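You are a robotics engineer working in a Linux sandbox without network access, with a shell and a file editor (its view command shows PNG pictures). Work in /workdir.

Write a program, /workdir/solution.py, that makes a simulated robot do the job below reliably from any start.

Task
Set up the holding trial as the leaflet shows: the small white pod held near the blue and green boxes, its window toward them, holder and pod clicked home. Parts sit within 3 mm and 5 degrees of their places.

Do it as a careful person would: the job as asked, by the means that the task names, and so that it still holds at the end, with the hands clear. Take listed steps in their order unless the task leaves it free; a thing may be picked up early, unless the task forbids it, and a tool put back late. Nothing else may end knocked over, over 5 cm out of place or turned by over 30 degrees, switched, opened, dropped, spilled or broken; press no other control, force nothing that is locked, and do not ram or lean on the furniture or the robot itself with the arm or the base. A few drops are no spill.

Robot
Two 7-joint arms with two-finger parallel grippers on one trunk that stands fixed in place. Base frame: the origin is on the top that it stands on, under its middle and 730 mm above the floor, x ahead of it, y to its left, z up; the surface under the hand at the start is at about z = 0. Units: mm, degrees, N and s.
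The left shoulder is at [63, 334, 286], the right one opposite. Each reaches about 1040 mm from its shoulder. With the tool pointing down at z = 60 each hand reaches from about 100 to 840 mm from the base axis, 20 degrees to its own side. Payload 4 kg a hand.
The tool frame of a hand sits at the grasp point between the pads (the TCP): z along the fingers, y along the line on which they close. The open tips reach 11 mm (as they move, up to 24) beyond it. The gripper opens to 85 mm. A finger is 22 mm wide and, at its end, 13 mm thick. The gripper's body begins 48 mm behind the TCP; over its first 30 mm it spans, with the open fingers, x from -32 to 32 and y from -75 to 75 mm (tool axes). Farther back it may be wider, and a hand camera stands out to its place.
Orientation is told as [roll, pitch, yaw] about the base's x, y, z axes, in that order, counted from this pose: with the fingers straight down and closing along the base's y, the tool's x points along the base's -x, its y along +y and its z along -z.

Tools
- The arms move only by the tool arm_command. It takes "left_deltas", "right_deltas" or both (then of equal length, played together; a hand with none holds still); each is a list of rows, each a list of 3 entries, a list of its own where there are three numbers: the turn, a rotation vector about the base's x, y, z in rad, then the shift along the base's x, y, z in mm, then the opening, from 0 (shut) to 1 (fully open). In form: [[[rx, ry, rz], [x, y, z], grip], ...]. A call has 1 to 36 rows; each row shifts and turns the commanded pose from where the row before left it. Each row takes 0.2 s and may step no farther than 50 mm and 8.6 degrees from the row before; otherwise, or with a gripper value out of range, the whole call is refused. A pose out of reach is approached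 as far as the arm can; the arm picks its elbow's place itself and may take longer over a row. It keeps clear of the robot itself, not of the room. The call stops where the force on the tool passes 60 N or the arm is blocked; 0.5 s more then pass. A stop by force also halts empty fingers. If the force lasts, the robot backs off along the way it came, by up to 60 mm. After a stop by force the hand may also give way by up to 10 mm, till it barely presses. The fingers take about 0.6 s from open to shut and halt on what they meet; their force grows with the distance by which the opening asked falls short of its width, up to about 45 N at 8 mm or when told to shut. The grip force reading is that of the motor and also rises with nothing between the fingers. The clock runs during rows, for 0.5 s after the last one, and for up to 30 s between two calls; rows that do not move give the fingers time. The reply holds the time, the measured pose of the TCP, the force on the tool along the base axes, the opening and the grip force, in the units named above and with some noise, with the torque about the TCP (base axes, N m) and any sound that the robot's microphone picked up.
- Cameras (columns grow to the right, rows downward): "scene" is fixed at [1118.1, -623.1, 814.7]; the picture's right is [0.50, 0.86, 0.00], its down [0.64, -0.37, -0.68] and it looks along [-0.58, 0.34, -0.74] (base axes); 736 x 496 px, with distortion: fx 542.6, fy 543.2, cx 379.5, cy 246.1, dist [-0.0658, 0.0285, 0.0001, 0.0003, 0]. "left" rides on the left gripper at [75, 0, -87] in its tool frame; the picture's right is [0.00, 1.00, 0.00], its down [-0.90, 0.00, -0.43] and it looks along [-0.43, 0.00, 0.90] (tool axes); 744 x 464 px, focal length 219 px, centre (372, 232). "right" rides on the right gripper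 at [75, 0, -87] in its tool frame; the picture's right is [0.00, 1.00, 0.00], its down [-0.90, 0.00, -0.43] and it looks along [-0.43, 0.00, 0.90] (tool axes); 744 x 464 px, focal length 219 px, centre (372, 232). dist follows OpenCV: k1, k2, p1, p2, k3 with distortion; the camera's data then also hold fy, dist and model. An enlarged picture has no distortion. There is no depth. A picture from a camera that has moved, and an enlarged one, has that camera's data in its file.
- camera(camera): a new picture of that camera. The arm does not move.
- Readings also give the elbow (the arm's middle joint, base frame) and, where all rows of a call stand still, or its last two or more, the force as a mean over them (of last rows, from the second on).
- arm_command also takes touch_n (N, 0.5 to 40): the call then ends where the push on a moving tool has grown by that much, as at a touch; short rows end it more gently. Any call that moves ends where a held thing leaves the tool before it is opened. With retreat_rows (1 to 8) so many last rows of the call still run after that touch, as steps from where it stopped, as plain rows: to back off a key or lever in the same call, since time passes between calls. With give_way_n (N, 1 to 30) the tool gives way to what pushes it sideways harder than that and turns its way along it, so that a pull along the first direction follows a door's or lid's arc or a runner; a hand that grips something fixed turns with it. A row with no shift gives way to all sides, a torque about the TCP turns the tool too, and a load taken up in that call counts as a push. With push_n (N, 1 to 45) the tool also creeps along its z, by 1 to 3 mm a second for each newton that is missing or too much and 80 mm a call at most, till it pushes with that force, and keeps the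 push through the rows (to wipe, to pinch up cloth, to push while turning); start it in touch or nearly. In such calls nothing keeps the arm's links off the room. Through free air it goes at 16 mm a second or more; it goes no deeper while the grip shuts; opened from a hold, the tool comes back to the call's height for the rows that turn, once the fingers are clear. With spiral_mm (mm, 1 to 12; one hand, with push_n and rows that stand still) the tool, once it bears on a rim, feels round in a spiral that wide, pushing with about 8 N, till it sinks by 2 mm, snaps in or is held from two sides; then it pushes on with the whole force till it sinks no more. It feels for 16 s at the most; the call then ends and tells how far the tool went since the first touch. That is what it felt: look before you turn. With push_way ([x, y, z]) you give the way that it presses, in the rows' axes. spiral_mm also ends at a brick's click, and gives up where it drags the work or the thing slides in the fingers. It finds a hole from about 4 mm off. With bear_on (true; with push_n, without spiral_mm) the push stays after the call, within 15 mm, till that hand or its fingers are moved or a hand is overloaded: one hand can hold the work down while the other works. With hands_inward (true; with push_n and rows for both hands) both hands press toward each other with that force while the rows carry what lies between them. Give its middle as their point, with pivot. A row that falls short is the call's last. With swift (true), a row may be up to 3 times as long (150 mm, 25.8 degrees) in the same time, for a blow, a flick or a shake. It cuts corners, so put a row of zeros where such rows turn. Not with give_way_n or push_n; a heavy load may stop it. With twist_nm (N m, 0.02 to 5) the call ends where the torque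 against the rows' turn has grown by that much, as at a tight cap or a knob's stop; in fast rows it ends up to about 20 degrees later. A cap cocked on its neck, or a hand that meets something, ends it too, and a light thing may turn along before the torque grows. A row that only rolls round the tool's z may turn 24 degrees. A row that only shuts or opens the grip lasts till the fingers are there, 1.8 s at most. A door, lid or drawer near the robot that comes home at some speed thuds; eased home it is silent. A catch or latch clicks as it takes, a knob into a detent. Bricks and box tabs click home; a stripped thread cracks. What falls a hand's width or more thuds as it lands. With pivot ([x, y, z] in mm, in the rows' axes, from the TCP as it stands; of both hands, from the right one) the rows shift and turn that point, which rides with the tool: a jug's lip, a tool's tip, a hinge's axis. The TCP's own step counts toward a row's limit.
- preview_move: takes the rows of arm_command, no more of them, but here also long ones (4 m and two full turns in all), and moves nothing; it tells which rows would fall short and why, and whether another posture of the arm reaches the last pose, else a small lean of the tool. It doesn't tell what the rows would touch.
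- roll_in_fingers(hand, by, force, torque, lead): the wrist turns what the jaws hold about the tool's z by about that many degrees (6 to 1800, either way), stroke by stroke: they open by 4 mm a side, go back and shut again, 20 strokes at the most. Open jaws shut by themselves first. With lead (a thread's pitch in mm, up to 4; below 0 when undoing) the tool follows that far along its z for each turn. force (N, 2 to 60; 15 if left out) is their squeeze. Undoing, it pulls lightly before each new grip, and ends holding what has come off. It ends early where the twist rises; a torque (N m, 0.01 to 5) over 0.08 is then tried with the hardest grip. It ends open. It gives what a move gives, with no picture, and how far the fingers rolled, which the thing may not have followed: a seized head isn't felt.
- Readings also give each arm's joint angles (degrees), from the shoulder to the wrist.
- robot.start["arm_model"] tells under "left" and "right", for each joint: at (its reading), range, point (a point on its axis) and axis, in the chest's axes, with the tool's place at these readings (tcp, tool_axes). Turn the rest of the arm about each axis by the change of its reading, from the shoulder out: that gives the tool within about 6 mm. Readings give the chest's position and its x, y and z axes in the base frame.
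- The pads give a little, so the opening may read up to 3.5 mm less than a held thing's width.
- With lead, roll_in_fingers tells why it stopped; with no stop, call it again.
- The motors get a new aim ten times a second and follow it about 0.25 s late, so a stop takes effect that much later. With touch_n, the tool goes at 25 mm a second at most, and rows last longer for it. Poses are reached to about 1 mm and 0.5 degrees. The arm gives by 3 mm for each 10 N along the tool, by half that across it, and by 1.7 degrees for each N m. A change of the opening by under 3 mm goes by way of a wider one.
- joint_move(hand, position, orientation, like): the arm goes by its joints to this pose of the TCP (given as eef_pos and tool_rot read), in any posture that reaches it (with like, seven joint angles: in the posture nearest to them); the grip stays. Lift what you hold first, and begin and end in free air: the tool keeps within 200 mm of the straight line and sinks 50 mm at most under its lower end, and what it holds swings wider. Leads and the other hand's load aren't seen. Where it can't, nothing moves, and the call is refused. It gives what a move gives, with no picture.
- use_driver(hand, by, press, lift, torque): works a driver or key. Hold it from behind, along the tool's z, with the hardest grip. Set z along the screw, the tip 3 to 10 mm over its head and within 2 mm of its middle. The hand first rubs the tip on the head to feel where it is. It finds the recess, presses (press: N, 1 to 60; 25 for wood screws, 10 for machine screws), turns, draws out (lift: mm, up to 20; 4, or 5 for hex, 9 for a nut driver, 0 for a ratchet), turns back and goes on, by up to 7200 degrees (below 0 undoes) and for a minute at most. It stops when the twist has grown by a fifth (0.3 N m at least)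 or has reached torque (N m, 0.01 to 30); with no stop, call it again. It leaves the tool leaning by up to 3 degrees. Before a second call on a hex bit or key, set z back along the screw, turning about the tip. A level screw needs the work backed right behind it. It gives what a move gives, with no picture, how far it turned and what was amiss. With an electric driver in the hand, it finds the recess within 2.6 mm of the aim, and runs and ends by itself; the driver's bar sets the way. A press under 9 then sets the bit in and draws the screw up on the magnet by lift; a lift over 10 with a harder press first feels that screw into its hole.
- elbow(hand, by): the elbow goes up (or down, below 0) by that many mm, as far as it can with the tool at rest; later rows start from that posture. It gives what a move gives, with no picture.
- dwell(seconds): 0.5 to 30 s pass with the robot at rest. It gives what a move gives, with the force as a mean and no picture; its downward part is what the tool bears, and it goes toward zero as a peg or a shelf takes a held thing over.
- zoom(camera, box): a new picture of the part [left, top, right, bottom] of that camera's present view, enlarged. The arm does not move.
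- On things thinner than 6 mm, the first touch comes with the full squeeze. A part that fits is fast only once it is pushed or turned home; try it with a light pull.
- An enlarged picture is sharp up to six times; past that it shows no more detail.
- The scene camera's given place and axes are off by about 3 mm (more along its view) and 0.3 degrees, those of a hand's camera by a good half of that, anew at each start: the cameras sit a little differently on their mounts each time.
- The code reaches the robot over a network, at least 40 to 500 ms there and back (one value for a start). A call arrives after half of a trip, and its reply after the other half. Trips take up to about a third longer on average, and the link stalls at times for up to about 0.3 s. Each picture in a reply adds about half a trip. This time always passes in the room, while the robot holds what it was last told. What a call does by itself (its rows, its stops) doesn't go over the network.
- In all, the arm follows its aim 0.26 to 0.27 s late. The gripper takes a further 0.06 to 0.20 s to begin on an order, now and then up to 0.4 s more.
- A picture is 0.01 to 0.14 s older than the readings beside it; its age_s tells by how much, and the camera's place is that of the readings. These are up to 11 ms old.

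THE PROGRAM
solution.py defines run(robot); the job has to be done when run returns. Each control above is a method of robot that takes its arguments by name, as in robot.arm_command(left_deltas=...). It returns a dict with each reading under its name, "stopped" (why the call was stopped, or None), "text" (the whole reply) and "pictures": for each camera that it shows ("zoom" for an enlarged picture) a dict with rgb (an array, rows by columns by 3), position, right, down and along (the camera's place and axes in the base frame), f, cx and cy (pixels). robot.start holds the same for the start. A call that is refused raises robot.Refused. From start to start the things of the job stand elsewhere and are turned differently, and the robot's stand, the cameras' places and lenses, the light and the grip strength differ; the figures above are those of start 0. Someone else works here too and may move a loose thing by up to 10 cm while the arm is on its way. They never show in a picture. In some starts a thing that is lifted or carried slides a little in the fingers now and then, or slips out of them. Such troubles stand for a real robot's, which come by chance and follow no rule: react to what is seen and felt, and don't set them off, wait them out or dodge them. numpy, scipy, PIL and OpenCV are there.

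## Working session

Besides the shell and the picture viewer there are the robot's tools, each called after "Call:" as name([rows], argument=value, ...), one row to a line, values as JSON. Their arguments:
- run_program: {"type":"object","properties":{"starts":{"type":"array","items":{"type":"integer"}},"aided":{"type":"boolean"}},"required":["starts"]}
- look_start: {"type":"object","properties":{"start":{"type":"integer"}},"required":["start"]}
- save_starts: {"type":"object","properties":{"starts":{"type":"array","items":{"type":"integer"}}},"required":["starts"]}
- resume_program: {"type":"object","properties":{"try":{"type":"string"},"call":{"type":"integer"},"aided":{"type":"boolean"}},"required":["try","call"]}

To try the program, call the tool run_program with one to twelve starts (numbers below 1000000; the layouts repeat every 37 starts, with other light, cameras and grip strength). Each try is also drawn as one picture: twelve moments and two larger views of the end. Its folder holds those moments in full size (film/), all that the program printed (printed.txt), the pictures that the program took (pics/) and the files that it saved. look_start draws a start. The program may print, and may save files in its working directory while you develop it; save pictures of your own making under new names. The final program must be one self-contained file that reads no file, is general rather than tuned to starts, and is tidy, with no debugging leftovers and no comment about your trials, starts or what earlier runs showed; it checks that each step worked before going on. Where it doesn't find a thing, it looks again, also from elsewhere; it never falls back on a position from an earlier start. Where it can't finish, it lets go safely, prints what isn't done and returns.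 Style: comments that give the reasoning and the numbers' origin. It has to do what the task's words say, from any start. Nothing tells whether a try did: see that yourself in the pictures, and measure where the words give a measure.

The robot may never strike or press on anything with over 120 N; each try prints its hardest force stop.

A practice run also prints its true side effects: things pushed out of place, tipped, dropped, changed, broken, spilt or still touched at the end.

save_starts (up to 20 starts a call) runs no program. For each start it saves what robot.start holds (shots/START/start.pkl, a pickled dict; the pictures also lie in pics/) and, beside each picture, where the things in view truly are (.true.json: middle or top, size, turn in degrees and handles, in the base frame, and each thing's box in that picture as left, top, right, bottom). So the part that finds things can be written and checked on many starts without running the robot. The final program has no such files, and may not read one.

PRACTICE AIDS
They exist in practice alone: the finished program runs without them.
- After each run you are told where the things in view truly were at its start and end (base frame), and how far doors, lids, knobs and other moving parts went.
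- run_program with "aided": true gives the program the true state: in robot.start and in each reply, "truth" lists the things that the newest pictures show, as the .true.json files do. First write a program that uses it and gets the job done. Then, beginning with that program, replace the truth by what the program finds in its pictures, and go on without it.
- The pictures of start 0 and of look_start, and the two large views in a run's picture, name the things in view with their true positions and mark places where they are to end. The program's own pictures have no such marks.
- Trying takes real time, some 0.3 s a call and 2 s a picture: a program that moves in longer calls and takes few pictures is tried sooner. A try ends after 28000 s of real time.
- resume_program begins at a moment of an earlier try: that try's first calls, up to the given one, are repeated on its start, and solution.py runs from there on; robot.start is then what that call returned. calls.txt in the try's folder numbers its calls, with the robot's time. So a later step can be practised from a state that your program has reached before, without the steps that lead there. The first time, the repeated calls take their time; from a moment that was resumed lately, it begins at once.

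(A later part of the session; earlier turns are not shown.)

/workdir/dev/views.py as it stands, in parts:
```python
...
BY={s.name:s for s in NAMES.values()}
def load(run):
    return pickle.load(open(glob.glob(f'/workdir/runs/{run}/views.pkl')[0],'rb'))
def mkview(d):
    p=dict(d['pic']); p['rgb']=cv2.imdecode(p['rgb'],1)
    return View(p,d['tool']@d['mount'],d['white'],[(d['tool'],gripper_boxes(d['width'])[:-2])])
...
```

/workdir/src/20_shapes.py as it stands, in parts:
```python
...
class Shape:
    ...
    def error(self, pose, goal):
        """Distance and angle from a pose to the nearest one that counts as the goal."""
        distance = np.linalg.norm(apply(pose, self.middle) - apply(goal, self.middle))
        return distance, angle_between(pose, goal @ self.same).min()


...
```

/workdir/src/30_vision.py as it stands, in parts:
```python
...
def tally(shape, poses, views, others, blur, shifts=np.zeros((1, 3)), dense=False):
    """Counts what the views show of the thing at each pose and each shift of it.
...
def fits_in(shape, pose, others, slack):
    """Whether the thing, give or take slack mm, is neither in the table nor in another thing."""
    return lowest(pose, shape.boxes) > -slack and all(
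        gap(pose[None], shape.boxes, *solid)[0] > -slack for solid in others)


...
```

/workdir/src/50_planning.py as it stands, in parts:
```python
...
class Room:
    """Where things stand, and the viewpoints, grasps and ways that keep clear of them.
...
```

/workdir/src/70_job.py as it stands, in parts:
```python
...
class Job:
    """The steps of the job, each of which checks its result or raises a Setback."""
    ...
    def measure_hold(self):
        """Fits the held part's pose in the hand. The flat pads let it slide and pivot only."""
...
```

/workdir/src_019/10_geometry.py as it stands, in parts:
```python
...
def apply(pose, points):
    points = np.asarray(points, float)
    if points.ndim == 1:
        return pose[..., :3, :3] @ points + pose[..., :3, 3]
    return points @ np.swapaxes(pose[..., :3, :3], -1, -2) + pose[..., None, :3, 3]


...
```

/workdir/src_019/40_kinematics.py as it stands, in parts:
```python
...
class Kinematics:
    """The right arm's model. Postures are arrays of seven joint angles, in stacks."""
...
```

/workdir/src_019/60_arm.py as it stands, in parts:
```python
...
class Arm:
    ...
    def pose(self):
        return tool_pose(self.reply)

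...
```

```bash
cd /workdir && cat build.sh dev/trace.py dev/lib.py dev/sum.sh dev/h5.py dev/h6.py dev/p1.py dev/c1.py dev/views.py; ls runs | tail -40; ls shots | head -50
```

```text
#!/bin/bash
cd /workdir
python3 - "$@" <<'P'
import glob,sys
parts=[open(f).read().strip('\n') for f in sorted(glob.glob('src/*.py'))+sys.argv[1:]]
open('solution.py','w').write('\n\n\n'.join(parts)+'\n')
P
python3 -m py_compile solution.py && wc -l solution.py
import pickle, time, traceback
NAMES={'trial plate':PLATE,'green trial box':GREEN,'blue trial box':BLUE,'pod holder':HOLDER,'small white pod':POD,'leaflet':LEAFLET}
LOG=open('log.txt','w'); STATE=dict(job=None,truth={},n=0,calls=0); VIEWS=[]
def log(*a):
    j=STATE['job']; print(f"{j.arm.reply['t']:6.1f} c{STATE['calls']}" if j else '',*a,file=LOG,flush=True)
def desc(shape,pose):
    if pose is None: return 'None'
    c=apply(pose,shape.middle); R=pose[:3,:3]
    return f"({c[0]:.1f},{c[1]:.1f},{c[2]:.1f}) y{np.degrees(np.arctan2(R[1,0],R[0,0])):.1f} t{np.degrees(np.arccos(np.clip(R[2,2],-1,1))):.1f}"
def tr(shape):
    t=STATE['truth'].get(shape); return f"T{tuple(int(x) for x in t['centre'])} y{t['yaw']:.0f} t{t['tilt']}" if t else ''
def wrap(owner,name,before=None,after=None):
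    f=getattr(owner,name) if not isinstance(owner,dict) else owner[name]
    def g(*a,**k):
        if before: before(*a,**k)
        t0=time.time()
        try: r=f(*a,**k)
        except Setback as e:
            if not getattr(e,'told',0): e.told=1; log('!! SETBACK in',name,':',e)
            raise
        if after: after(r,time.time()-t0,*a,**k)
        return r
    if isinstance(owner,dict): owner[name]=g
    else: setattr(owner,name,g)
class Spy:
    def __init__(s,robot): s.r=robot; s.start=robot.start; s.Refused=robot.Refused
    def __getattr__(s,n):
        def f(**k):
            STATE['calls']+=1
            r=getattr(s.r,n)(**k)
            for t in r.get('truth',[]):
                if t['name'] in NAMES: STATE['truth'][NAMES[t['name']]]=t
            if r.get('stopped') or r.get('heard'):
                log('   ',n,{a:b for a,b in k.items() if 'deltas' not in a and a!='push_way'},'heard',r.get('heard'),str(r['stopped'])[:70].replace('(right hand)',''),r.get('right_eef_pos'),'w',r.get('right_width'),r.get('the right tool went since the first touch',''))
            if n=='joint_move':
                d=np.round(np.array(k['like'])-STATE['job'].arm.posture)
                if abs(d).max()>15: log('    posture fix',d)
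            if n in('zoom','camera'): STATE['pic']=list(r['pictures'].values())[0]
            return r
        return f
def _look(v,dt,arm,*a):
    v.id=len(VIEWS); j=STATE['job']
    p=dict(STATE['pic']); p['rgb']=cv2.imencode('.png',p['rgb'])[1]
    VIEWS.append(dict(pic=p,tool=arm.pose,mount=arm.mount,white=arm.white,width=arm.width,poses={k.name:x for k,x in j.poses.items()},held=j.held and j.held.name,hold=j.hold,truth={k.name:t for k,t in STATE['truth'].items()},call=STATE['calls']))
wrap(Arm,'look',after=_look)
def _search(r,dt,shape,views,others,keys,*a,**k):
    if not r: log('  search',shape.name,'nothing',len(keys),'keys',tr(shape)); return
    b=r[0]; riv=[f for f in r if shape.error(f.pose,b.pose)[1]>30 or shape.error(f.pose,b.pose)[0]>25]
    log(f"  search {shape.name[:5]} v{[v.id for v in views]} m{b.match:.2f} e{b.evidence:.0f} iv{b.in_view:.1f}",desc(shape,b.pose),tr(shape),f"rival m{riv[0].match:.2f} e{riv[0].evidence:.0f}" if riv else '',k or '',f'{dt:.0f}s')
wrap(globals(),'search',after=_search)
def _lastview(job):
    p=VIEWS[-1]['pic']; return View(dict(p,rgb=cv2.imdecode(p['rgb'],1)),job.arm.pose@job.arm.mount,job.arm.white,[(job.arm.pose,gripper_boxes(job.arm.width)[:-2])])
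def _conf(r,dt,job,shape,pose):
    o=job.room.solids(shape)+([(job.arm.pose@job.hold,job.held.boxes)] if job.held else [])
    f=Fit(shape,r,[_lastview(job)],o); log(f'  confirm {shape.name[:5]} v{len(VIEWS)-1} m{f.match:.2f} iv{f.in_view:.2f} moved',np.round(shape.error(r,pose),1),desc(shape,r),tr(shape))
wrap(Job,'confirm',after=_conf)
def _mh0(job): STATE['hold']=job.hold
def _mh(r,dt,job):
    d=job.hold@inverse(STATE['hold']); m=job.held.middle
    p=VIEWS[-1]['pic']; v=View(dict(p,rgb=cv2.imdecode(p['rgb'],1)),job.arm.pose@job.arm.mount,job.arm.white,[(job.arm.pose,gripper_boxes(job.arm.width)[:-2])])
    f=Fit(job.held,job.arm.pose@job.hold,[v],job.room.solids())
    log(f'  hold v{len(VIEWS)-1} m{f.match:.2f} change',np.round(apply(job.hold,m)-apply(STATE['hold'],m),1),np.round(np.degrees(turn_between(STATE['hold'],job.hold)),1),desc(job.held,job.arm.pose@job.hold),tr(job.held),f'{dt:.0f}s')
wrap(Job,'measure_hold',_mh0,_mh)
wrap(Job,'calibrate',after=lambda r,dt,job: log('calibrated',np.round(job.arm.mount[:3,3],2),desc(PLATE,job.poses[PLATE]),tr(PLATE)))
wrap(Job,'overview',before=lambda job,*a: log('overview',a))
wrap(Job,'step',before=lambda job,part: log('STEP',part.name))
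for n in ('pick','insert','carry','set_down','move_aside','travel','free_hand','find','check_grip'): wrap(Job,n)
wrap(Job,'push_home',after=lambda r,dt,job,t: log('  push_home',r,'snapped',job.arm.snapped,'err place',np.round(job.held.error(job.arm.pose@job.hold,job.room.place(job.held)),1),'F',job.arm.reply['right_wrist_force']))
def _tf(r,dt,room,part,targets):
    if r is None: log('  transfer: none',len(targets[0]),f'{dt:.0f}s'); return
    w,g,t=r; log(f'  transfer w{w:.0f} tilt {tilt(room.poses[part]@g):.0f}->{tilt(t@g):.0f} tip',np.round(apply(g,finger_reach(w)*Z)),'to',desc(part,t),'q',np.round(room.model.solve(np.array([room.poses[part]@g,t@g]))[0]).astype(int).tolist(),f'{dt:.0f}s')
wrap(Room,'transfer',after=_tf)
_init=Job.__init__
def _ji(s,robot): _init(s,Spy(robot)); STATE['job']=s
Job.__init__=_ji
_run=run
def run(robot):
    t0=time.time()
    try: _run(robot)
    except Exception: log(traceback.format_exc()); raise
    finally:
        log('END',{k.name[:5]:(tuple(int(x) for x in t['centre']),t['yaw'],t['tilt']) for k,t in STATE['truth'].items()},'undone',[p.name for p in STATE['job'].undone()],f'real {time.time()-t0:.0f}s, cpu {time.process_time():.0f}s, pics {len(VIEWS)}')
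        pickle.dump(dict(views=VIEWS,start={k:v for k,v in robot.start.items() if k!='pictures'}),open('views.pkl','wb'))
import glob,pickle,time,sys
for _f in sorted(glob.glob('/workdir/src/*.py')): exec(compile(open(_f).read(),_f,'exec'))
from PIL import Image
NAMES={'trial plate':PLATE,'green trial box':GREEN,'blue trial box':BLUE,'pod holder':HOLDER,'small white pod':POD,'leaflet':LEAFLET}
def desc(shape,pose):
    c=apply(pose,shape.middle); R=pose[:3,:3]
    return f"({c[0]:.1f},{c[1]:.1f},{c[2]:.1f}) yaw {np.degrees(np.arctan2(R[1,0],R[0,0])):.1f} tilt {np.degrees(np.arccos(np.clip(R[2,2],-1,1))):.1f} zdir {np.degrees(np.arctan2(R[1,2],R[0,2])):.0f}"
def overlay(view,things,k=1,others=[]):
    im=cv2.resize(view.rgb,None,fx=k,fy=k,interpolation=cv2.INTER_CUBIC)
    for shape,pose in things:
        s=view.sees_on(shape,pose,shape.dense[0],others)
        for p in view.project(apply(pose,shape.dense[0][s])):
            u,v=(p*k).astype(int)
            im[v,u]=(255,0,0)
    return im
#!/bin/bash
# short summary of traced runs: dev/sum.sh 019
for d in /workdir/runs/$1*; do echo "== $(basename $d)"; grep -E "SETBACK|END|push_home False|transfer|Traceback|Error|askew|nothing|leaves|left the" $d/log.txt | sed -E 's/ q \[\[.*//; s/, .leafl.: .*\} undone/ undone/' | cut -c1-${2:-210}; done
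exec(open('/workdir/dev/views.py').read().split("if __name__")[0])
class A: pass
rows=[]
for run in sys.argv[1:]:
  D=load(run); V=D['views']; last=None; out=[]
  for i,d in enumerate(V):
    if not d['held'] or d['held'] in d['poses']: 
        if not d['held']: last=None
        continue
    if V[i-1]['held'] and abs(V[i-1]['tool']-d['tool']).max()<1.5 and V[i-1]['call']==d['call']-2: continue
    j=Job.__new__(Job); j.arm=A(); j.arm.pose=d['tool']; j.arm.width=d['width']; v=mkview(d); j.arm.look=lambda p=None: v
    j.room=Room(Kinematics(D['start'])); j.room.poses.update({BY[k]:p for k,p in d['poses'].items()}); j.poses=j.room.poses
    j.held=BY[d['held']]; j.hold=d['hold'] if last is None else last; j.span=d['width']
    try: j.measure_hold()
    except Setback as e: print(run,i,e); continue
    t=d['truth'][d['held']]; last=j.hold
    f=Fit(j.held,d['tool']@j.hold,[v],j.room.solids()); P=d['tool']@j.hold
    e=np.linalg.norm(apply(P,j.held.middle)-t['centre']); tl=np.degrees(np.arccos(P[2,2])); dt=min(abs(tl-t['tilt']),abs(180-tl-t['tilt']))
    rows.append((d['held'],f.match,e,dt))
    if e>1.5 or dt>1.2 or f.match<0.5: print(run,i,d['held'][:5],f'm{f.match:.2f} iv{f.in_view:.2f} err {e:.1f} tilt {tl:.1f}',t['tilt'])
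for n in ('green box','blue box','holder','pod'):
    a=np.array([r[1:] for r in rows if r[0]==n])
    if len(a): print(n,len(a),a.mean(0).round(2))
exec(open('/workdir/dev/views.py').read().split("if __name__")[0])
class A: pass
ims=[]
_F=Fit
for a in sys.argv[1:]:
    run,i=a.split(':'); D=load(run); d=D['views'][int(i)]
    j=Job.__new__(Job); j.arm=A(); j.arm.pose=d['tool']; j.arm.width=d['width']; v=mkview(d); j.arm.look=lambda p=None: v
    j.room=Room(Kinematics(D['start'])); j.room.poses.update({BY[k]:p for k,p in d['poses'].items()}); j.poses=j.room.poses
    j.held=sh=BY[d['held']]; j.hold=d['hold']; j.span=d['width']; t=d['truth'][d['held']]
    print(a,'truth tilt',t['tilt'])
    def Fit(*x):
        f=_F(*x); print(f'   m{f.match:.2f} e{f.evidence:.0f} iv{f.in_view:.2f} slide',np.round(sh.error(f.pose,d['tool']@d['hold']),1),'err',np.round(apply(f.pose,sh.middle)-t['centre'],1),'tilt %.1f'%np.degrees(np.arccos(f.pose[2,2]))); return f
    try: j.measure_hold()
    except Setback as e: print(e)
    for p in (d['tool']@d['hold'],d['tool']@j.hold):
        k=2; im=cv2.resize(v.rgb,None,fx=k,fy=k,interpolation=cv2.INTER_CUBIC); im=(255*(im/255.)**0.7).astype(np.uint8)
        s=v.sees_edges(sh,p,*sh.dense,j.room.solids()); px=v.project(apply(p,sh.dense[0][s]))*k
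        for x in px: cv2.circle(im,(int(x[0]),int(x[1])),2,(255,0,0),-1)
        ims.append(im[:,444:1044])
n=4 if len(ims)>2 else 2
while len(ims)%n: ims.append(ims[0]*0)
im=Image.fromarray(np.vstack([np.hstack(ims[k:k+n]) for k in range(0,len(ims),n)])); im.thumbnail((1800,1800)); im.save('/workdir/v.png')
exec(open('/workdir/dev/lib.py').read())
import json
def layout(s):
    st=pickle.load(open(f'/workdir/shots/{s}/start.pkl','rb')); th={}
    for c in ['scene','left','right']:
        for t in json.load(open(f'/workdir/shots/{s}/pics/000_{c}.true.json'))['things']:
            if t['name'] in NAMES: th[NAMES[t['name']]]=t
    room=Room(Kinematics(st))
    th.setdefault(PLATE,dict(centre=[590,-357,17],yaw=135,tilt=0))
    for sh,t in th.items():
        R=turn(Z,t['yaw']); c=np.array(t['centre'],float)
        if sh is LEAFLET: room.poses[sh]=frame(R,c*(1,1,0))@frame(turn(X,-60)@turn(Z,180),(0,96,0)) if 0 else frame(turn(Z,t['yaw'])@turn(X,60),c*(1,1,0)+R@(0,-96,0)); continue
        if t['tilt']>45: R=R@turn(Y if s%2 else X,90) @np.eye(3); R=turn(Z,0 if s%2 else 90)@R
        room.poses[sh]=moved(sh.resting(R[None],max(0,t.get('foot_top_z',[0])[0]))[0],c*(1,1,0))
    g=flat_grid(600,20)+(400,-300,0); u=g[:,0]+g[:,1]
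    room.bare=g[(u<350)&(u>0)] if s!=9 else g[(g[:,0]<330)&(g[:,1]>-580)]
    return st,room
if __name__=='__main__':
  for s in map(int,sys.argv[1:]):
    st,room=layout(s); out=f'{s:2d}'; t0=time.time()
    mount=inverse(tool_pose(st))@camera_pose(st['pictures']['right'])
    aim=frame(DOWN,(400,-100,350))
    for part in PARTS:
      out+=f' | {part.name[0]}'
      for k in range(3):
        try:
            used=[]
            for i in range(2):
                t=room.viewpoint(part,room.poses[part],mount,room.model.solve(aim[None])[0][0],used); used.append(t@mount)
                room.route(aim,t,[(np.eye(4),gripper_boxes(85))],HEADROOM); aim=t
            plan=room.transfer(part,room.seats(part)); direct=bool(plan)
            plan=plan or room.transfer(part,room.stops(part,room.poses[part]))
            if not plan: out+=' NONE'; room.poses[part]=room.seat(part); break
            w,g,t=plan; pick=room.poses[part]@g
            out+=f" {'' if direct else 'STOP '}w{w:.0f} {tilt(pick):.0f}>{tilt(t@g):.0f} z{apply(g,finger_reach(w)*Z)[2]:.0f}"
            room.route(aim,pick@BACK,[(np.eye(4),gripper_boxes(w+PLAY))],HEADROOM)
            del room.poses[part]
            r=room.route(moved(pick,LIFT*Z),moved(t,(55 if part is POD else 35)*Z)@g,[(np.eye(4),gripper_boxes(w)),(inverse(g),part.boxes)],25)
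            out+=f' h{lowest(r[1]@inverse(g),part.boxes).max():.0f}'
            room.poses[part]=t; aim=t@g@BACK
            if direct: break
        except Setback as e: out+=f' !!{e}'; room.poses[part]=room.seat(part); break
    print(out,f'{time.time()-t0:.0f}s',flush=True)
exec(open('/workdir/dev/views.py').read().split("if __name__")[0])
for run in sys.argv[1:]:
    D=load(run); V=D['views']; k=[i for i in range(len(V)-1) if abs(V[i]['mount']-V[i+1]['mount']).max()>1e-6][0]
    room=Room(Kinematics(D['start'])); room.poses.update({BY[k]:p for k,p in V[k]['poses'].items()})
    p0=room.poses[PLATE]; others=room.solids(PLATE); t=V[k]['truth']['plate']
    print(run,t['centre'],'init',desc(PLATE,p0))
    for name,sched,rep in (('old',(7,5,3,2,1.2,1.2,0.8,0.8),1),('old x2',(7,5,3,2,1.2,1.2,0.8,0.8),2),('wide',(12,10,8,6,4,3,2,1.2,1.2,0.8,0.8),1)):
        views=[mkview(d) for d in V[k-3:k+1]]
        pose=frame(turn(Z,np.degrees(np.arctan2(p0[1,0],p0[0,0]))),p0[:3,3]*(1,1,0)); C=np.eye(4)
        for _ in range(rep):
            pose,c=refine(PLATE,pose,views,others,sched,(0.05,0.05,3,10,10,0.1),mount=True); C=C@c
        print('  ',name,desc(PLATE,pose)[:32],'m',np.round([Fit(PLATE,pose,[v],others).match for v in views],2),'corr',np.round(np.degrees(turn_between(np.eye(4),C)),2),np.round(C[:3,3],1))
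exec(open('/workdir/dev/lib.py').read())
BY={s.name:s for s in NAMES.values()}
def load(run):
    return pickle.load(open(glob.glob(f'/workdir/runs/{run}/views.pkl')[0],'rb'))
def mkview(d):
    p=dict(d['pic']); p['rgb']=cv2.imdecode(p['rgb'],1)
    return View(p,d['tool']@d['mount'],d['white'],[(d['tool'],gripper_boxes(d['width'])[:-2])])
def things(d):
    t=[(BY[k],p) for k,p in d['poses'].items()]
    if d['held'] and d['held'] not in d['poses']: t.append((BY[d['held']],d['tool']@d['hold']))
    return t
def draw(d,th=None):
    v=mkview(d); th=things(d) if th is None else th; im=v.rgb.copy()
    for sh,p in th:
        oth=[(q,s.boxes) for s,q in th if s is not sh]
        s=v.sees_on(sh,p,sh.dense[0],oth)
        for x in v.project(apply(p,sh.dense[0][s])):
            cv2.circle(im,(int(x[0]),int(x[1])),1,(255,0,0),-1)
    return im
if __name__=='__main__':
    D=load(sys.argv[1]); ims=[]
    for i in sys.argv[2:]:
        raw=i.endswith('r'); i=int(i.rstrip('r'))
        im=mkview(D['views'][i]).rgb.copy() if raw else draw(D['views'][i])
        im=cv2.resize(im,(744,464)); cv2.putText(im,str(i),(5,25),0,0.8,(255,0,255),2); ims.append(im)
    while len(ims)%2: ims.append(ims[0]*0)
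    Image.fromarray(np.vstack([np.hstack(ims[k:k+2]) for k in range(0,len(ims),2)])).save('/workdir/v.png')
009_start0
009_start1
009_start13
009_start14
009_start2
009_start26
009_start28
009_start30
009_start33
009_start5
009_start8
009_start9
010_start4
011_start29
012_start29
013_start29
014_start29
015_start29
016_start29
017_start29
018_start0
018_start29
019_start13
019_start2
019_start26
019_start30
019_start33
019_start9
020_start1
020_start14
020_start18
020_start21
020_start22
020_start28
020_start3
020_start31
020_start32
020_start36
020_start5
020_start8
0
1
10
11
12
13
14
15
16
17
18
19
2
20
21
22
23
25
26
27
28
29
3
30
31
32
33
34
35
36
4
5
6
7
8
9
```

```bash
cd /workdir && cat > dev/h7.py <<'E'
# collects all in-hand candidate fits with their scores and errors against truth
exec(open('/workdir/dev/views.py').read().split("if __name__")[0])
class A: pass
out=[]
_F=Fit
for run in sys.argv[1:]:
  D=load(run); V=D['views']
  for i,d in enumerate(V):
    if not d['held'] or d['held'] in d['poses']: continue
    if V[i-1]['held'] and abs(V[i-1]['tool']-d['tool']).max()<1.5 and V[i-1]['call']==d['call']-2: continue
    if d['held'] not in d['truth']: continue
    j=Job.__new__(Job); j.arm=A(); j.arm.pose=d['tool']; j.arm.width=d['width']; v=mkview(d); j.arm.look=lambda p=None: v
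    j.room=Room(Kinematics(D['start'])); j.room.poses.update({BY[k]:p for k,p in d['poses'].items()}); j.poses=j.room.poses
    j.held=sh=BY[d['held']]; j.hold=d['hold']; j.span=d['width']; t=d['truth'][d['held']]; cands=[]
    def Fit(shape,pose,views,others):
        f=_F(shape,pose,views,others)
        c=[x.item() for x in tally(shape,pose[None],views,others,0.4,dense=True)]
        tl=np.degrees(np.arccos(pose[2,2])); dt=min(abs(tl-t['tilt']),abs(180-tl-t['tilt']))
        cands.append(dict(c=c,n=len(shape.dense[0]),sp=shape.spacing,slide=sh.error(pose,d['tool']@d['hold']),err=np.linalg.norm(apply(pose,sh.middle)-t['centre']),dt=dt,ok=fits_in(sh,pose,others,4)))
        return f
    try: j.measure_hold()
    except Setback as e: pass
    out.append((run,i,sh.name,cands))
pickle.dump(out,open('/tmp/h7_%s.pkl'%sys.argv[1],'wb'))
E
export OMP_NUM_THREADS=1
(python3 dev/h7.py 019_start13 019_start2 019_start26 019_start30 019_start33 019_start9 020_start1 020_start14 > /tmp/a.txt 2>&1 &
python3 dev/h7.py 020_start18 020_start21 020_start22 020_start28 020_start3 020_start31 020_start32 020_start36 020_start5 020_start8 > /tmp/b.txt 2>&1; wait); cat /tmp/a.txt /tmp/b.txt; ls /tmp/h7*
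```

```text
/tmp/h7_019_start13.pkl
/tmp/h7_020_start18.pkl
```

```bash
cd /workdir && cat > /tmp/e7.py <<'E'
import pickle,glob,numpy as np
R=sum((pickle.load(open(f,'rb')) for f in glob.glob('/tmp/h7_*.pkl')),[])
print(len(R))
def sc(kind,c,pen,cap):
    e,ed,co,cd=c['c']; n=c['n']; s=sum(c['slide'])
    es=e/(ed+0.06*n); cs=(co+0.25)/(cd+0.5)
    base={'match':es*cs,'edge':es,'sqrt':es*cs**0.5,'q':es*cs**0.25,'ev':max((e-0.3*ed)*c['sp'],1),'ev0':e*c['sp'],'ev5':max((e-0.5*ed)*c['sp']+100,1)}[kind]
    return base/(1+min(s/pen,cap))
for kind in ('match','sqrt','q','edge','ev','ev0','ev5'):
  for pen,cap in ((1e9,0),(90,0.4),(45,0.4),(20,0.5),(10,1)):
    errs=[];bad=[]
    for run,i,name,cs in R:
        cs=[c for c in cs if c['ok']] or cs[:1]
        if not cs: continue
        b=max(cs,key=lambda c:sc(kind,c,pen,cap)); errs.append((b['err'],b['dt']))
        if b['err']>2.2 or b['dt']>1.8: bad.append(f"{run[4:].replace('start','')}:{i}{name[0]}")
    errs=np.array(errs); print(kind,pen,cap,errs.mean(0).round(3),len(bad),' '.join(bad)[:150])
E
python3 /tmp/e7.py
```

```text
348
match 1000000000.0 0 [1.727 0.687] 41 28:22b 28:43h 28:45h 28:51p 28:52p 3:110p 3:111p 3:115p 36:12g 36:15g 5:44p 13:28h 13:30h 13:31h 13:34h 13:35h 13:36h 13:38h 13:39h 13:40h 13:42h 13:4
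match 90 0.4 [1.717 0.62 ] 40 28:22b 28:45h 28:51p 28:52p 3:111p 3:115p 36:12g 36:15g 5:44p 13:28h 13:30h 13:31h 13:32h 13:34h 13:35h 13:36h 13:38h 13:39h 13:40h 13:42h 13:43h 13:4
match 45 0.4 [1.798 0.629] 44 28:22b 28:45h 28:51p 28:52p 3:111p 36:12g 36:15g 5:44p 13:28h 13:30h 13:31h 13:32h 13:34h 13:35h 13:36h 13:38h 13:39h 13:40h 13:42h 13:43h 13:44h 33:2
match 20 0.5 [1.753 0.625] 44 28:22b 28:45h 28:51p 28:52p 3:111p 36:12g 36:14g 36:15g 5:44p 5:49p 13:30h 13:31h 13:32h 13:34h 13:35h 13:36h 13:38h 13:39h 13:40h 13:42h 13:43h 13:44
match 10 1 [1.628 0.664] 50 28:22b 28:45h 28:52p 3:111p 36:12g 36:14g 36:15g 5:44p 5:49p 13:30h 13:31h 13:32h 13:34h 13:35h 13:36h 13:38h 13:39h 13:40h 13:42h 13:43h 13:44h 2:22b
sqrt 1000000000.0 0 [1.484 0.641] 36 28:22b 28:43h 28:45h 28:51p 28:52p 3:110p 3:111p 3:115p 36:12g 5:44p 13:28h 13:30h 13:31h 13:34h 13:35h 13:36h 13:38h 13:39h 13:40h 13:42h 13:43h 13:4
sqrt 90 0.4 [1.477 0.562] 37 28:22b 28:45h 28:51p 28:52p 3:111p 3:115p 36:12g 36:15g 13:30h 13:31h 13:32h 13:34h 13:35h 13:36h 13:38h 13:39h 13:40h 13:42h 13:43h 13:44h 33:22b 33:
sqrt 45 0.4 [1.507 0.565] 40 28:22b 28:45h 28:51p 28:52p 3:111p 36:12g 36:15g 13:30h 13:31h 13:32h 13:34h 13:35h 13:36h 13:38h 13:39h 13:40h 13:42h 13:43h 13:44h 33:22b 33:25b 9:6
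sqrt 20 0.5 [1.553 0.586] 47 28:22b 28:45h 28:51p 28:52p 3:111p 36:12g 36:14g 36:15g 5:49p 13:30h 13:31h 13:32h 13:34h 13:35h 13:36h 13:38h 13:39h 13:40h 13:42h 13:43h 13:44h 33:2
sqrt 10 1 [1.573 0.619] 48 28:22b 28:45h 28:52p 3:111p 36:12g 36:14g 36:15g 5:49p 13:30h 13:31h 13:32h 13:34h 13:35h 13:36h 13:38h 13:39h 13:40h 13:42h 13:43h 13:44h 2:22b 33:20
q 1000000000.0 0 [1.4   0.583] 29 28:22b 28:45h 28:51p 28:52p 3:110p 3:111p 3:115p 13:28h 13:30h 13:31h 13:34h 13:35h 13:36h 13:38h 13:39h 13:40h 13:42h 13:43h 30:42p 33:22b 33:25b 9:6
q 90 0.4 [1.452 0.546] 33 28:22b 28:45h 28:51p 28:52p 3:111p 3:115p 36:12g 13:30h 13:31h 13:32h 13:34h 13:35h 13:36h 13:38h 13:39h 13:40h 13:42h 13:43h 13:44h 33:22b 33:25b 9:6
q 45 0.4 [1.494 0.561] 39 28:22b 28:45h 28:51p 28:52p 3:111p 36:12g 36:15g 13:30h 13:31h 13:32h 13:34h 13:35h 13:36h 13:38h 13:39h 13:40h 13:42h 13:43h 13:44h 33:22b 33:25b 9:6
q 20 0.5 [1.554 0.588] 47 28:22b 28:45h 28:51p 28:52p 3:111p 36:12g 36:14g 36:15g 5:49p 13:30h 13:31h 13:32h 13:34h 13:35h 13:36h 13:38h 13:39h 13:40h 13:42h 13:43h 13:44h 33:2
q 10 1 [1.573 0.613] 47 28:22b 28:45h 28:52p 3:111p 36:12g 36:14g 36:15g 5:49p 13:31h 13:32h 13:34h 13:35h 13:36h 13:38h 13:39h 13:40h 13:42h 13:43h 13:44h 2:22b 33:20b 9:44h
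edge 1000000000.0 0 [1.344 0.565] 28 28:22b 28:45h 28:51p 28:52p 3:110p 3:111p 3:115p 13:31h 13:34h 13:35h 13:36h 13:38h 13:39h 13:40h 13:42h 13:43h 30:42p 33:22b 33:25b 9:65h 9:90h 9:93h
edge 90 0.4 [1.433 0.53 ] 30 28:22b 28:45h 28:51p 28:52p 3:111p 3:115p 13:31h 13:32h 13:34h 13:35h 13:36h 13:38h 13:39h 13:40h 13:42h 13:43h 13:44h 33:22b 33:25b 9:65h 9:90h 9:91h
edge 45 0.4 [1.47 0.54] 35 28:22b 28:45h 28:51p 28:52p 3:111p 36:12g 13:31h 13:32h 13:34h 13:35h 13:36h 13:38h 13:39h 13:40h 13:42h 13:43h 13:44h 33:22b 33:25b 9:65h 9:66h 9:70h
edge 20 0.5 [1.549 0.585] 46 28:22b 28:45h 28:51p 28:52p 3:111p 36:12g 36:14g 36:15g 5:49p 13:31h 13:32h 13:34h 13:35h 13:36h 13:38h 13:39h 13:40h 13:42h 13:43h 13:44h 33:25b 9:44
edge 10 1 [1.572 0.612] 48 28:22b 28:45h 28:52p 3:111p 36:12g 36:14g 36:15g 5:49p 13:31h 13:32h 13:34h 13:35h 13:36h 13:38h 13:39h 13:40h 13:42h 13:43h 13:44h 2:22b 33:20b 9:44h
ev 1000000000.0 0 [1.362 0.602] 31 28:12g 28:22b 28:43h 28:45h 28:51p 28:52p 3:110p 3:111p 3:115p 31:18g 13:30h 13:31h 13:34h 13:35h 13:36h 13:38h 13:39h 13:40h 13:42h 13:43h 30:42p 33:
ev 90 0.4 [1.389 0.552] 31 28:22b 28:45h 28:51p 28:52p 3:110p 3:111p 3:115p 13:31h 13:32h 13:34h 13:35h 13:36h 13:38h 13:39h 13:40h 13:42h 13:43h 30:42p 33:22b 33:25b 9:65h 9:90
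ev 45 0.4 [1.438 0.544] 32 28:22b 28:45h 28:51p 28:52p 3:111p 3:115p 13:31h 13:32h 13:34h 13:35h 13:36h 13:38h 13:39h 13:40h 13:42h 13:43h 13:44h 30:42p 33:22b 33:25b 9:65h 9:90
ev 20 0.5 [1.489 0.545] 37 28:22b 28:45h 28:51p 28:52p 3:111p 36:12g 13:31h 13:32h 13:34h 13:35h 13:36h 13:38h 13:39h 13:40h 13:42h 13:43h 13:44h 33:22b 33:25b 9:65h 9:66h 9:70h
ev 10 1 [1.55  0.588] 46 28:22b 28:45h 28:51p 28:52p 3:111p 36:12g 36:14g 36:15g 5:49p 13:31h 13:32h 13:34h 13:35h 13:36h 13:38h 13:39h 13:40h 13:42h 13:43h 13:44h 33:25b 9:44
ev0 1000000000.0 0 [1.463 0.69 ] 37 28:12g 28:14g 28:22b 28:43h 28:45h 28:51p 28:52p 3:110p 3:111p 3:115p 3:116p 31:16g 31:18g 13:28h 13:30h 13:31h 13:32h 13:34h 13:35h 13:36h 13:38h 13:
ev0 90 0.4 [1.438 0.55 ] 33 28:22b 28:45h 28:51p 28:52p 3:111p 3:115p 13:30h 13:31h 13:32h 13:34h 13:35h 13:36h 13:38h 13:39h 13:40h 13:42h 13:43h 13:44h 30:42p 33:22b 33:25b 9:6
ev0 45 0.4 [1.458 0.545] 35 28:22b 28:45h 28:51p 28:52p 3:111p 3:115p 13:31h 13:32h 13:34h 13:35h 13:36h 13:38h 13:39h 13:40h 13:42h 13:43h 13:44h 30:42p 33:22b 33:25b 9:65h 9:70
ev0 20 0.5 [1.552 0.581] 44 28:22b 28:45h 28:51p 28:52p 3:111p 36:12g 5:49p 13:31h 13:32h 13:34h 13:35h 13:36h 13:38h 13:39h 13:40h 13:42h 13:43h 13:44h 33:20b 33:25b 9:44h 9:65h
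ev0 10 1 [1.566 0.62 ] 48 28:22b 28:45h 28:52p 3:111p 36:12g 36:14g 36:15g 5:49p 13:31h 13:32h 13:34h 13:35h 13:36h 13:38h 13:39h 13:40h 13:42h 13:43h 13:44h 2:22b 33:20b 33:25
ev5 1000000000.0 0 [1.348 0.588] 30 28:22b 28:45h 28:51p 28:52p 3:110p 3:111p 3:115p 31:18g 13:30h 13:31h 13:34h 13:35h 13:36h 13:38h 13:39h 13:40h 13:42h 13:43h 30:42p 33:22b 33:25b 9:6
ev5 90 0.4 [1.39  0.548] 31 28:22b 28:45h 28:51p 28:52p 3:110p 3:111p 3:115p 13:31h 13:32h 13:34h 13:35h 13:36h 13:38h 13:39h 13:40h 13:42h 13:43h 30:42p 33:22b 33:25b 9:65h 9:90
ev5 45 0.4 [1.427 0.531] 29 28:22b 28:45h 28:51p 28:52p 3:111p 13:31h 13:32h 13:34h 13:35h 13:36h 13:38h 13:39h 13:40h 13:42h 13:43h 13:44h 33:22b 33:25b 9:65h 9:90h 9:91h 9:93h 
ev5 20 0.5 [1.476 0.533] 36 28:22b 28:45h 28:51p 28:52p 3:111p 36:12g 13:31h 13:32h 13:34h 13:35h 13:36h 13:38h 13:39h 13:40h 13:42h 13:43h 13:44h 33:25b 9:65h 9:66h 9:70h 9:87h 
ev5 10 1 [1.551 0.581] 45 28:22b 28:45h 28:52p 3:111p 36:12g 36:14g 36:15g 5:49p 13:31h 13:32h 13:34h 13:35h 13:36h 13:38h 13:39h 13:40h 13:42h 13:43h 13:44h 33:20b 9:44h 9:65h
```

```bash
cd /workdir && grep -n "STEP holder" runs/020_start3/log.txt | head -3; sed -n '/STEP holder/,+32p' runs/020_start3/log.txt | head -48 | cut -c1-230; echo; grep -E "SETBACK|END" runs/020_start3/log.txt | cut -c1-200
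```

```text
36: 263.9 c109 STEP holder
50: 345.4 c150 STEP holder
64: 423.2 c191 STEP holder
 263.9 c109 STEP holder
 282.0 c118     posture fix [10. -1. 16.  1. -7. -2.  8.]
 284.8 c120   search holde v[24, 25] m0.68 e919 iv1.4 (391.9,-351.8,56.5) y127.6 t0.2 T(392, -352, 57) y128 t0 rival m0.27 e494  15s
 284.8 c120   transfer w45 tilt 0->0 tip [ 0.  0. 71.] to (543.4,-310.2,72.5) y135.1 t0.0 q [[-4, 24, 0, 125, 0, 31, -48], [2, 36, 0, 95, 0, 49, -47]] 6s
 300.3 c124     posture fix [-13.   0. -16.  -0.   6.  -0.  -7.]
 304.3 c127   confirm holde v26 m0.82 iv0.54 moved [0.2 0.5] (391.7,-351.9,56.7) y127.8 t0.6 T(392, -352, 57) y128 t0
 313.8 c133   hold v27 m0.70 change [ 0.4 -0.1 -0.4] [ 0.   0.5 -0. ] (392.1,-351.9,86.5) y127.6 t0.1 T(392, -352, 86) y128 t0 3s
 320.4 c136   hold v28 m0.71 change [0.  0.1 0. ] [-0.2  0.   0. ] (544.1,-311.6,107.5) y135.0 t0.3 T(544, -311, 107) y135 t0 7s
 323.6 c138   confirm plate v29 m0.84 iv0.46 moved [0.3 0.1] (590.4,-357.3,17.2) y135.1 t0.1 T(590, -357, 17) y135 t0
 325.4 c140     arm_command {'touch_n': 5} heard None stopped in row 19 : the force on the tool changed by as mu [544.5, -311.3, 121.3] w 45.0 
 331.0 c142   hold v30 m0.69 change [-0.  -0.   0.1] [-0.  0. -0.] (543.6,-310.5,84.2) y135.0 t0.3 T(543, -310, 84) y135 t0 7s
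 337.0 c145     arm_command {'touch_n': 24} heard snap None [546.9, -312.6, 109.5] w 45.0 
 339.3 c146   push_home True snapped True err place [3.2 0.4] F [-0.7, 1.0, -0.3]
 345.4 c150   confirm holde v31 m0.79 iv0.52 moved [1.7 1.5] (544.9,-311.0,72.8) y134.9 t1.5 T(545, -311, 73) y135 t2
 345.4 c150 STEP holder
 365.0 c161   transfer w45 tilt 2->0 tip [ 0.  0. 71.] to (543.4,-310.2,72.5) y135.1 t0.0 q [[1, 37, 0, 93, -1, 52, -46], [2, 36, 0, 95, 0, 49, -47]] 7s
 378.4 c165     posture fix [-13.  -1. -20.  -0.  12.  -1. -11.]
 381.6 c167   confirm holde v34 m0.81 iv0.52 moved [0.3 0.4] (545.0,-310.9,73.3) y134.9 t2.1 T(545, -311, 73) y135 t2
 389.2 c171     arm_command {} heard pop None [546.0, -311.6, 140.8] w 44.9 
 391.7 c173   hold v35 m0.71 change [ 0.3 -0.1  0.3] [ 0.2  0.7 -0. ] (544.9,-310.4,103.0) y135.0 t1.5 T(545, -310, 102) y135 t1 7s
 397.1 c176   hold v36 m0.71 change [ 0.1 -0.1  0.1] [ 0.2  0.4 -0. ] (543.6,-310.8,108.9) y135.0 t0.3 T(543, -311, 108) y135 t1 7s
 399.9 c178   confirm plate v37 m0.84 iv0.46 moved [0.6 0.1] (590.9,-356.9,17.3) y135.0 t0.1 T(590, -357, 17) y135 t0
 401.7 c180     arm_command {'touch_n': 5} heard None stopped in row 16 : the force on the tool changed by as mu [544.1, -310.3, 126.7] w 44.9 
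 405.5 c181     arm_command {'push_n': 8, 'spiral_mm': 3} heard None stopped in row 3 : it sank and bears again, or is held fro [544.3, -310.6, 115.9] w 44.9 [0.4, -0.1, -5.4]
 409.6 c183   hold v38 m0.68 change [ 0. -0.  0.] [0.  0.1 0.1] (543.7,-310.1,78.4) y134.9 t0.1 T(543, -310, 78) y135 t0 6s
 414.9 c186     arm_command {'touch_n': 24} heard snap None [545.9, -311.0, 110.2] w 44.9 
 417.3 c187   push_home True snapped True err place [2.  0.4] F [-0.4, 0.4, 0.2]
 423.2 c191   confirm holde v39 m0.79 iv0.52 moved [1.3 1.1] (544.7,-310.3,72.8) y134.7 t1.0 T(545, -310, 73) y135 t1
 423.2 c191 STEP holder
 442.7 c202   transfer w45 tilt 1->0 tip [ 0.  0. 71.] to (543.4,-310.2,72.5) y135.1 t0.0 q [[2, 37, 0, 93, 0, 51, 133], [2, 36, 0, 95, 0, 49, 133]] 8s
 455.1 c208   confirm holde v42 m0.81 iv0.49 moved [0.4 0.1] (544.4,-310.2,73.3) y134.9 t1.4 T(545, -310, 73) y135 t1
 462.3 c212     arm_command {} heard pop None [544.6, -312.4, 140.5] w 45.3 
 464.8 c214   hold v43 m0.72 change [0.1 0.1 0.1] [-0.5 -0.4 -0.1] (543.3,-311.6,103.7) y134.8 t0.7 T(544, -312, 103) y135 t1 5s
 493.2 c230 STEP holder
 509.4 c239     posture fix [-10.  -1. -22.  -1.  13.  -1. -10.]
 512.4 c241   transfer w45 tilt 1->0 tip [ 0.  0. 71.] to (543.4,-310.2,72.5) y135.1 t0.0 q [[2, 37, 0, 93, 0, 51, 133], [2, 36, 0, 95, 0, 49, 133]] 3s
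 526.1 c247   confirm holde v50 m0.80 iv0.49 moved [0.7 0.5] (544.5,-310.1,73.6) y135.1 t1.8 T(545, -310, 73) y135 t2
 533.7 c251     arm_command {} heard pop None [547.3, -310.8, 140.1] w 44.8 
 536.2 c253   hold v51 m0.76 change [-0.4  0.   0.4] [-0.4 -1.3  0. ] (545.2,-309.8,102.4) y135.3 t0.8 T(546, -310, 102) y135 t0 4s
 541.2 c256   hold v52 m0.75 change [-0.1  0.1  0.1] [-0.1  0.   0. ] (544.3,-308.9,107.6) y135.3 t0.1 T(545, -309, 107) y135 t0 3s
 543.8 c258   confirm plate v53 m0.71 iv0.27 moved [1.6 0.3] (589.5,-355.9,17.1) y135.1 t0.3 T(590, -357, 17) y135 t0
 545.5 c260     arm_command {'touch_n': 5} heard None stopped in row 16 : the force on the tool changed by as mu [544.6, -311.1, 126.2] w 44.8 
 549.3 c261     arm_command {'push_n': 8, 'spiral_mm': 3} heard None stopped in row 3 : it sank and bears again, or is held fro [544.3, -311.3, 115.6] w 44.8 [-0.2, 0.0, -5.5]
 553.5 c263   hold v54 m0.74 change [ 0.2 -0.1 -0.3] [ 0.1  0.  -0. ] (542.7,-310.1,78.5) y135.3 t0.1 T(543, -310, 78) y135 t0 4s
 559.8 c267     arm_command {'touch_n': 24} heard snap None [548.3, -312.6, 103.0] w 44.9 
 562.7 c268   push_home True snapped True err place [7.7 0.6] F [-2.0, 0.4, 0.6]
 568.7 c272   confirm holde v55 m0.73 iv0.49 moved [2.4 2. ] (545.6,-310.8,73.0) y134.4 t1.9 T(545, -310, 74) y135 t2
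 568.7 c272 STEP holder

1163.9 c595 !! SETBACK in travel : joint_move was refused: it found no way there; nothing moved
1165.2 c597 !! SETBACK in travel : joint_move was refused: it found no way there; nothing moved
1166.5 c599 !! SETBACK in travel : joint_move was refused: it found no way there; nothing moved
1167.8 c601 !! SETBACK in travel : joint_move was refused: it found no way there; nothing moved
1169.2 c603 !! SETBACK in travel : joint_move was refused: it found no way there; nothing moved
1170.5 c605 !! SETBACK in travel : joint_move was refused: it found no way there; nothing moved
1171.8 c607 !! SETBACK in travel : joint_move was refused: it found no way there; nothing moved
1173.1 c609 !! SETBACK in travel : joint_move was refused: it found no way there; nothing moved
1174.4 c611 !! SETBACK in travel : joint_move was refused: it found no way there; nothing moved
1175.7 c613 !! SETBACK in travel : joint_move was refused: it found no way there; nothing moved
1177.1 c615 !! SETBACK in travel : joint_move was refused: it found no way there; nothing moved
1178.5 c617 !! SETBACK in travel : joint_move was refused: it found no way there; nothing moved
1181.5 c619 END {'green': ((615, -383, 30), 135.0, 0), 'blue ': ((607, -374, 74), -45.0, 0), 'holde': ((544, -311, 73), 135.0, 1), 'pod': ((297, -48, 30), -60.0, 0), 'leafl': ((338, -558, 133), 138.0,
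```

```bash
cd /workdir && sed -n '/STEP holder/,$p' runs/020_start14/log.txt | cut -c1-220 | head -90
```

```text
 248.7 c110 STEP holder
 255.4 c114     posture fix [16. -1. 17.  0. -1.  0.  2.]
 265.4 c120     posture fix [-19.   0. -22.  -1.   1.  -1.  -4.]
 268.3 c122   search holde v[24, 25] m0.81 e894 iv1.2 (186.1,-262.2,56.7) y-61.6 t0.1 T(186, -262, 57) y-62 t0 rival m0.32 e414  11s
 268.3 c122   transfer w35 tilt 20->20 tip [ 0. 11. 81.] to (472.8,-239.4,72.5) y134.9 t0.0 q [[28, 20, 0, 137, 0, 44, 0], [0, 22, 0, 126, -39, 22, -100]] 2s
 281.2 c126     posture fix [23. -2. 27.  1. -6. -1.  9.]
 285.6 c129   confirm holde v26 m0.71 iv0.59 moved [0.3 0.4] (186.0,-262.5,56.7) y-61.7 t0.4 T(186, -262, 57) y-62 t0
 294.9 c135   hold v27 m0.64 change [ 0.2 -0.2 -0.2] [ 0.2  0.2 -0. ] (187.2,-262.6,86.2) y-61.7 t0.1 T(187, -262, 86) y-62 t0 5s
 309.2 c140   hold v28 m0.74 change [-0.1 -0.1 -0.1] [0.1 0.2 0.1] (474.6,-242.1,108.6) y135.0 t0.3 T(475, -242, 108) y135 t0 5s
 311.7 c142   confirm plate v29 m0.76 iv0.43 moved [0.3 0.5] (519.8,-286.4,17.3) y134.9 t0.5 T(520, -286, 17) y135 t0
 313.3 c144     arm_command {'touch_n': 5} heard None stopped in row 19 : the force on the tool changed by as mu [461.1, -253.6, 129.5] w 35.9 
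 318.9 c146   hold v30 m0.63 change [-0.   0.2  0.2] [-0.2  0.   0.1] (473.5,-239.7,84.4) y135.0 t0.4 T(473, -240, 84) y135 t1 6s
 325.6 c150     arm_command {'touch_n': 24} heard snap None [462.2, -253.9, 112.1] w 35.5 
 328.4 c151   push_home True snapped True err place [7.3 0.6] F [-0.5, 0.8, 0.3]
 334.1 c155   confirm holde v31 m0.75 iv0.53 moved [1.7 1.4] (474.4,-240.0,72.6) y134.8 t1.4 T(474, -241, 73) y135 t2
 334.1 c155 STEP holder
 357.6 c167   transfer w45 tilt 2->0 tip [ 0.  0. 71.] to (472.8,-239.4,72.5) y134.9 t0.0 q [[11, 30, 0, 106, -2, 44, -54], [12, 30, 0, 107, 0, 43, -57]] 9s
 370.9 c171     posture fix [-16.  -1. -22.  -0.  11.  -2. -11.]
 373.9 c173   confirm holde v34 m0.82 iv0.52 moved [0.3 0.3] (473.5,-240.8,73.2) y135.2 t2.0 T(474, -241, 73) y135 t2
 380.8 c177     arm_command {} heard pop stopped in row 3 : the held thing left the tool; the comma [474.2, -242.3, 139.7] w 0.0 
 382.9 c177 !! SETBACK in pick : stopped in row 3 (right hand): the held thing left the tool; the commanded pose is now the measured one
 389.0 c180 overview (0,)
 427.5 c202     posture fix [13. -1. 18.  0. -5. -2.  5.]
 430.3 c204   search holder nothing 2 keys T(473, -240, 82) y135 t1
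 430.3 c204 STEP blue box
 441.4 c208     posture fix [-13.  -1. -18.  -1.   9.   6.  -8.]
 453.3 c216 STEP holder
 453.3 c216 overview (0,)
 462.3 c220     posture fix [12. -1. 17.  0. -4.  2.  5.]
 492.4 c238     posture fix [14. -1. 19.  1. -5. -3.  5.]
 495.1 c240   search holder nothing 2 keys T(473, -240, 82) y135 t1
 495.1 c240 overview (1,)
 495.1 c240 !! SETBACK in travel : there is no clear way for the hand
 495.1 c240 overview (0,)
 513.5 c245     posture fix [-24.  -1. -34.  -1.   8.  -5.  -9.]
 545.4 c264     posture fix [13. -1. 19.  1. -5. -3.  5.]
 548.2 c266   search holder nothing 2 keys T(473, -240, 82) y135 t1
 548.2 c266 STEP blue box
 558.6 c270     posture fix [-11.  -0. -17.  -1.   7.   7.  -7.]
 570.8 c277 STEP holder
 570.8 c277 overview (0,)
 612.4 c300     posture fix [14. -1. 20.  1. -5. -3.  6.]
 615.2 c302   search holder nothing 2 keys T(473, -240, 82) y135 t1
 615.2 c302 overview (1,)
 615.2 c302 !! SETBACK in travel : there is no clear way for the hand
 615.2 c302 overview (0,)
 632.8 c307     posture fix [-24.  -1. -34.  -1.   9.  -5.  -9.]
 664.3 c326     posture fix [13. -1. 19.  1. -5. -2.  5.]
 667.1 c328   search holder nothing 2 keys T(473, -240, 82) y135 t1
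 667.1 c328 STEP blue box
 676.7 c332     posture fix [-12.  -0. -18.  -1.   8.   7.  -7.]
 690.4 c340 STEP holder
 690.4 c340 overview (0,)
 699.6 c344     posture fix [12. -1. 17.  1. -4.  2.  5.]
 707.7 c350     posture fix [11. -1. 16.  0. -4.  2.  4.]
 730.7 c363     posture fix [13. -1. 19.  1. -5. -3.  5.]
 733.5 c365   search holder nothing 2 keys T(473, -240, 82) y135 t1
 733.5 c365 overview (1,)
 733.5 c365 !! SETBACK in travel : there is no clear way for the hand
 733.5 c365 overview (0,)
 750.6 c370     posture fix [-24.  -1. -34.  -1.   8.  -5.  -9.]
 782.3 c389     posture fix [13. -1. 18.  1. -5. -2.  5.]
 785.1 c391   search holder nothing 2 keys T(473, -240, 82) y135 t1
 785.1 c391 STEP blue box
 794.8 c395     posture fix [-11.  -0. -17.  -1.   7.   7.  -7.]
 808.5 c403 STEP holder
 808.5 c403 overview (0,)
 825.7 c413     posture fix [12. -1. 17.  1. -4.  2.  5.]
 848.6 c426     posture fix [14. -1. 19.  0. -5. -2.  5.]
 851.4 c428   search holder nothing 2 keys T(473, -240, 82) y135 t1
 851.4 c428 overview (1,)
 851.4 c428 !! SETBACK in travel : there is no clear way for the hand
 851.4 c428 overview (0,)
 867.7 c433     posture fix [-24.  -1. -34.  -1.   8.  -5.  -9.]
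 899.0 c452     posture fix [13. -1. 19.  0. -5. -2.  5.]
 901.8 c454   search holder nothing 2 keys T(473, -240, 82) y135 t1
 901.8 c454 STEP blue box
 911.4 c458     posture fix [-11.  -1. -17.  -1.   7.   7.  -7.]
 922.4 c464     posture fix [10. -1. 16.  0. -9.  3.  7.]
 925.0 c466 STEP holder
 925.0 c466 overview (0,)
 934.3 c470     posture fix [12. -1. 17. -0. -4.  2.  4.]
 942.4 c476     posture fix [12. -1. 17.  0. -4.  2.  5.]
 965.1 c489     posture fix [13. -1. 18.  1. -5. -3.  5.]
 967.8 c491   search holder nothing 2 keys T(473, -240, 82) y135 t1
 967.8 c491 overview (1,)
 967.8 c491 !! SETBACK in travel : there is no clear way for the hand
 967.8 c491 overview (0,)
 983.9 c496     posture fix [-24.  -1. -34.  -1.   8.  -5.  -9.]
1015.5 c515     posture fix [14. -1. 19.  0. -5. -3.  5.]
```

```bash
cd /workdir && for s in 3 31 32; do echo == $s; grep -nE "SETBACK" runs/020_start$s/log.txt | head -3 | cut -c1-200; done; ls runs/020_start31; grep -n -iE "short" runs/020_start31/*.txt | head -5 | cut -c1-600; sed -n 1,12p runs/020_start31/calls.txt | cut -c1-300
```

```text
== 3
193:1163.9 c595 !! SETBACK in travel : joint_move was refused: it found no way there; nothing moved
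195:1165.2 c597 !! SETBACK in travel : joint_move was refused: it found no way there; nothing moved
197:1166.5 c599 !! SETBACK in travel : joint_move was refused: it found no way there; nothing moved
== 31
51: 437.3 c183 !! SETBACK in travel : joint_move was refused: it found no way there; nothing moved
59: 523.1 c228 !! SETBACK in travel : joint_move was refused: it found no way there; nothing moved
== 32
29: 218.4 c92 !! SETBACK in confirm : the blue box is not where it should be
67: 497.5 c230 !! SETBACK in travel : the arm fell short
calls.txt
film
film.png
log.txt
pics
printed.txt
solution.py
views.pkl
1 3.3 s arm_command
2 17.1 s joint_move
3 18.2 s dwell
4 18.3 s camera
5 20.9 s joint_move
6 22.1 s dwell
7 22.2 s camera
8 34.7 s joint_move
9 35.8 s dwell
10 35.9 s camera
11 38.9 s joint_move
12 40.0 s dwell
```

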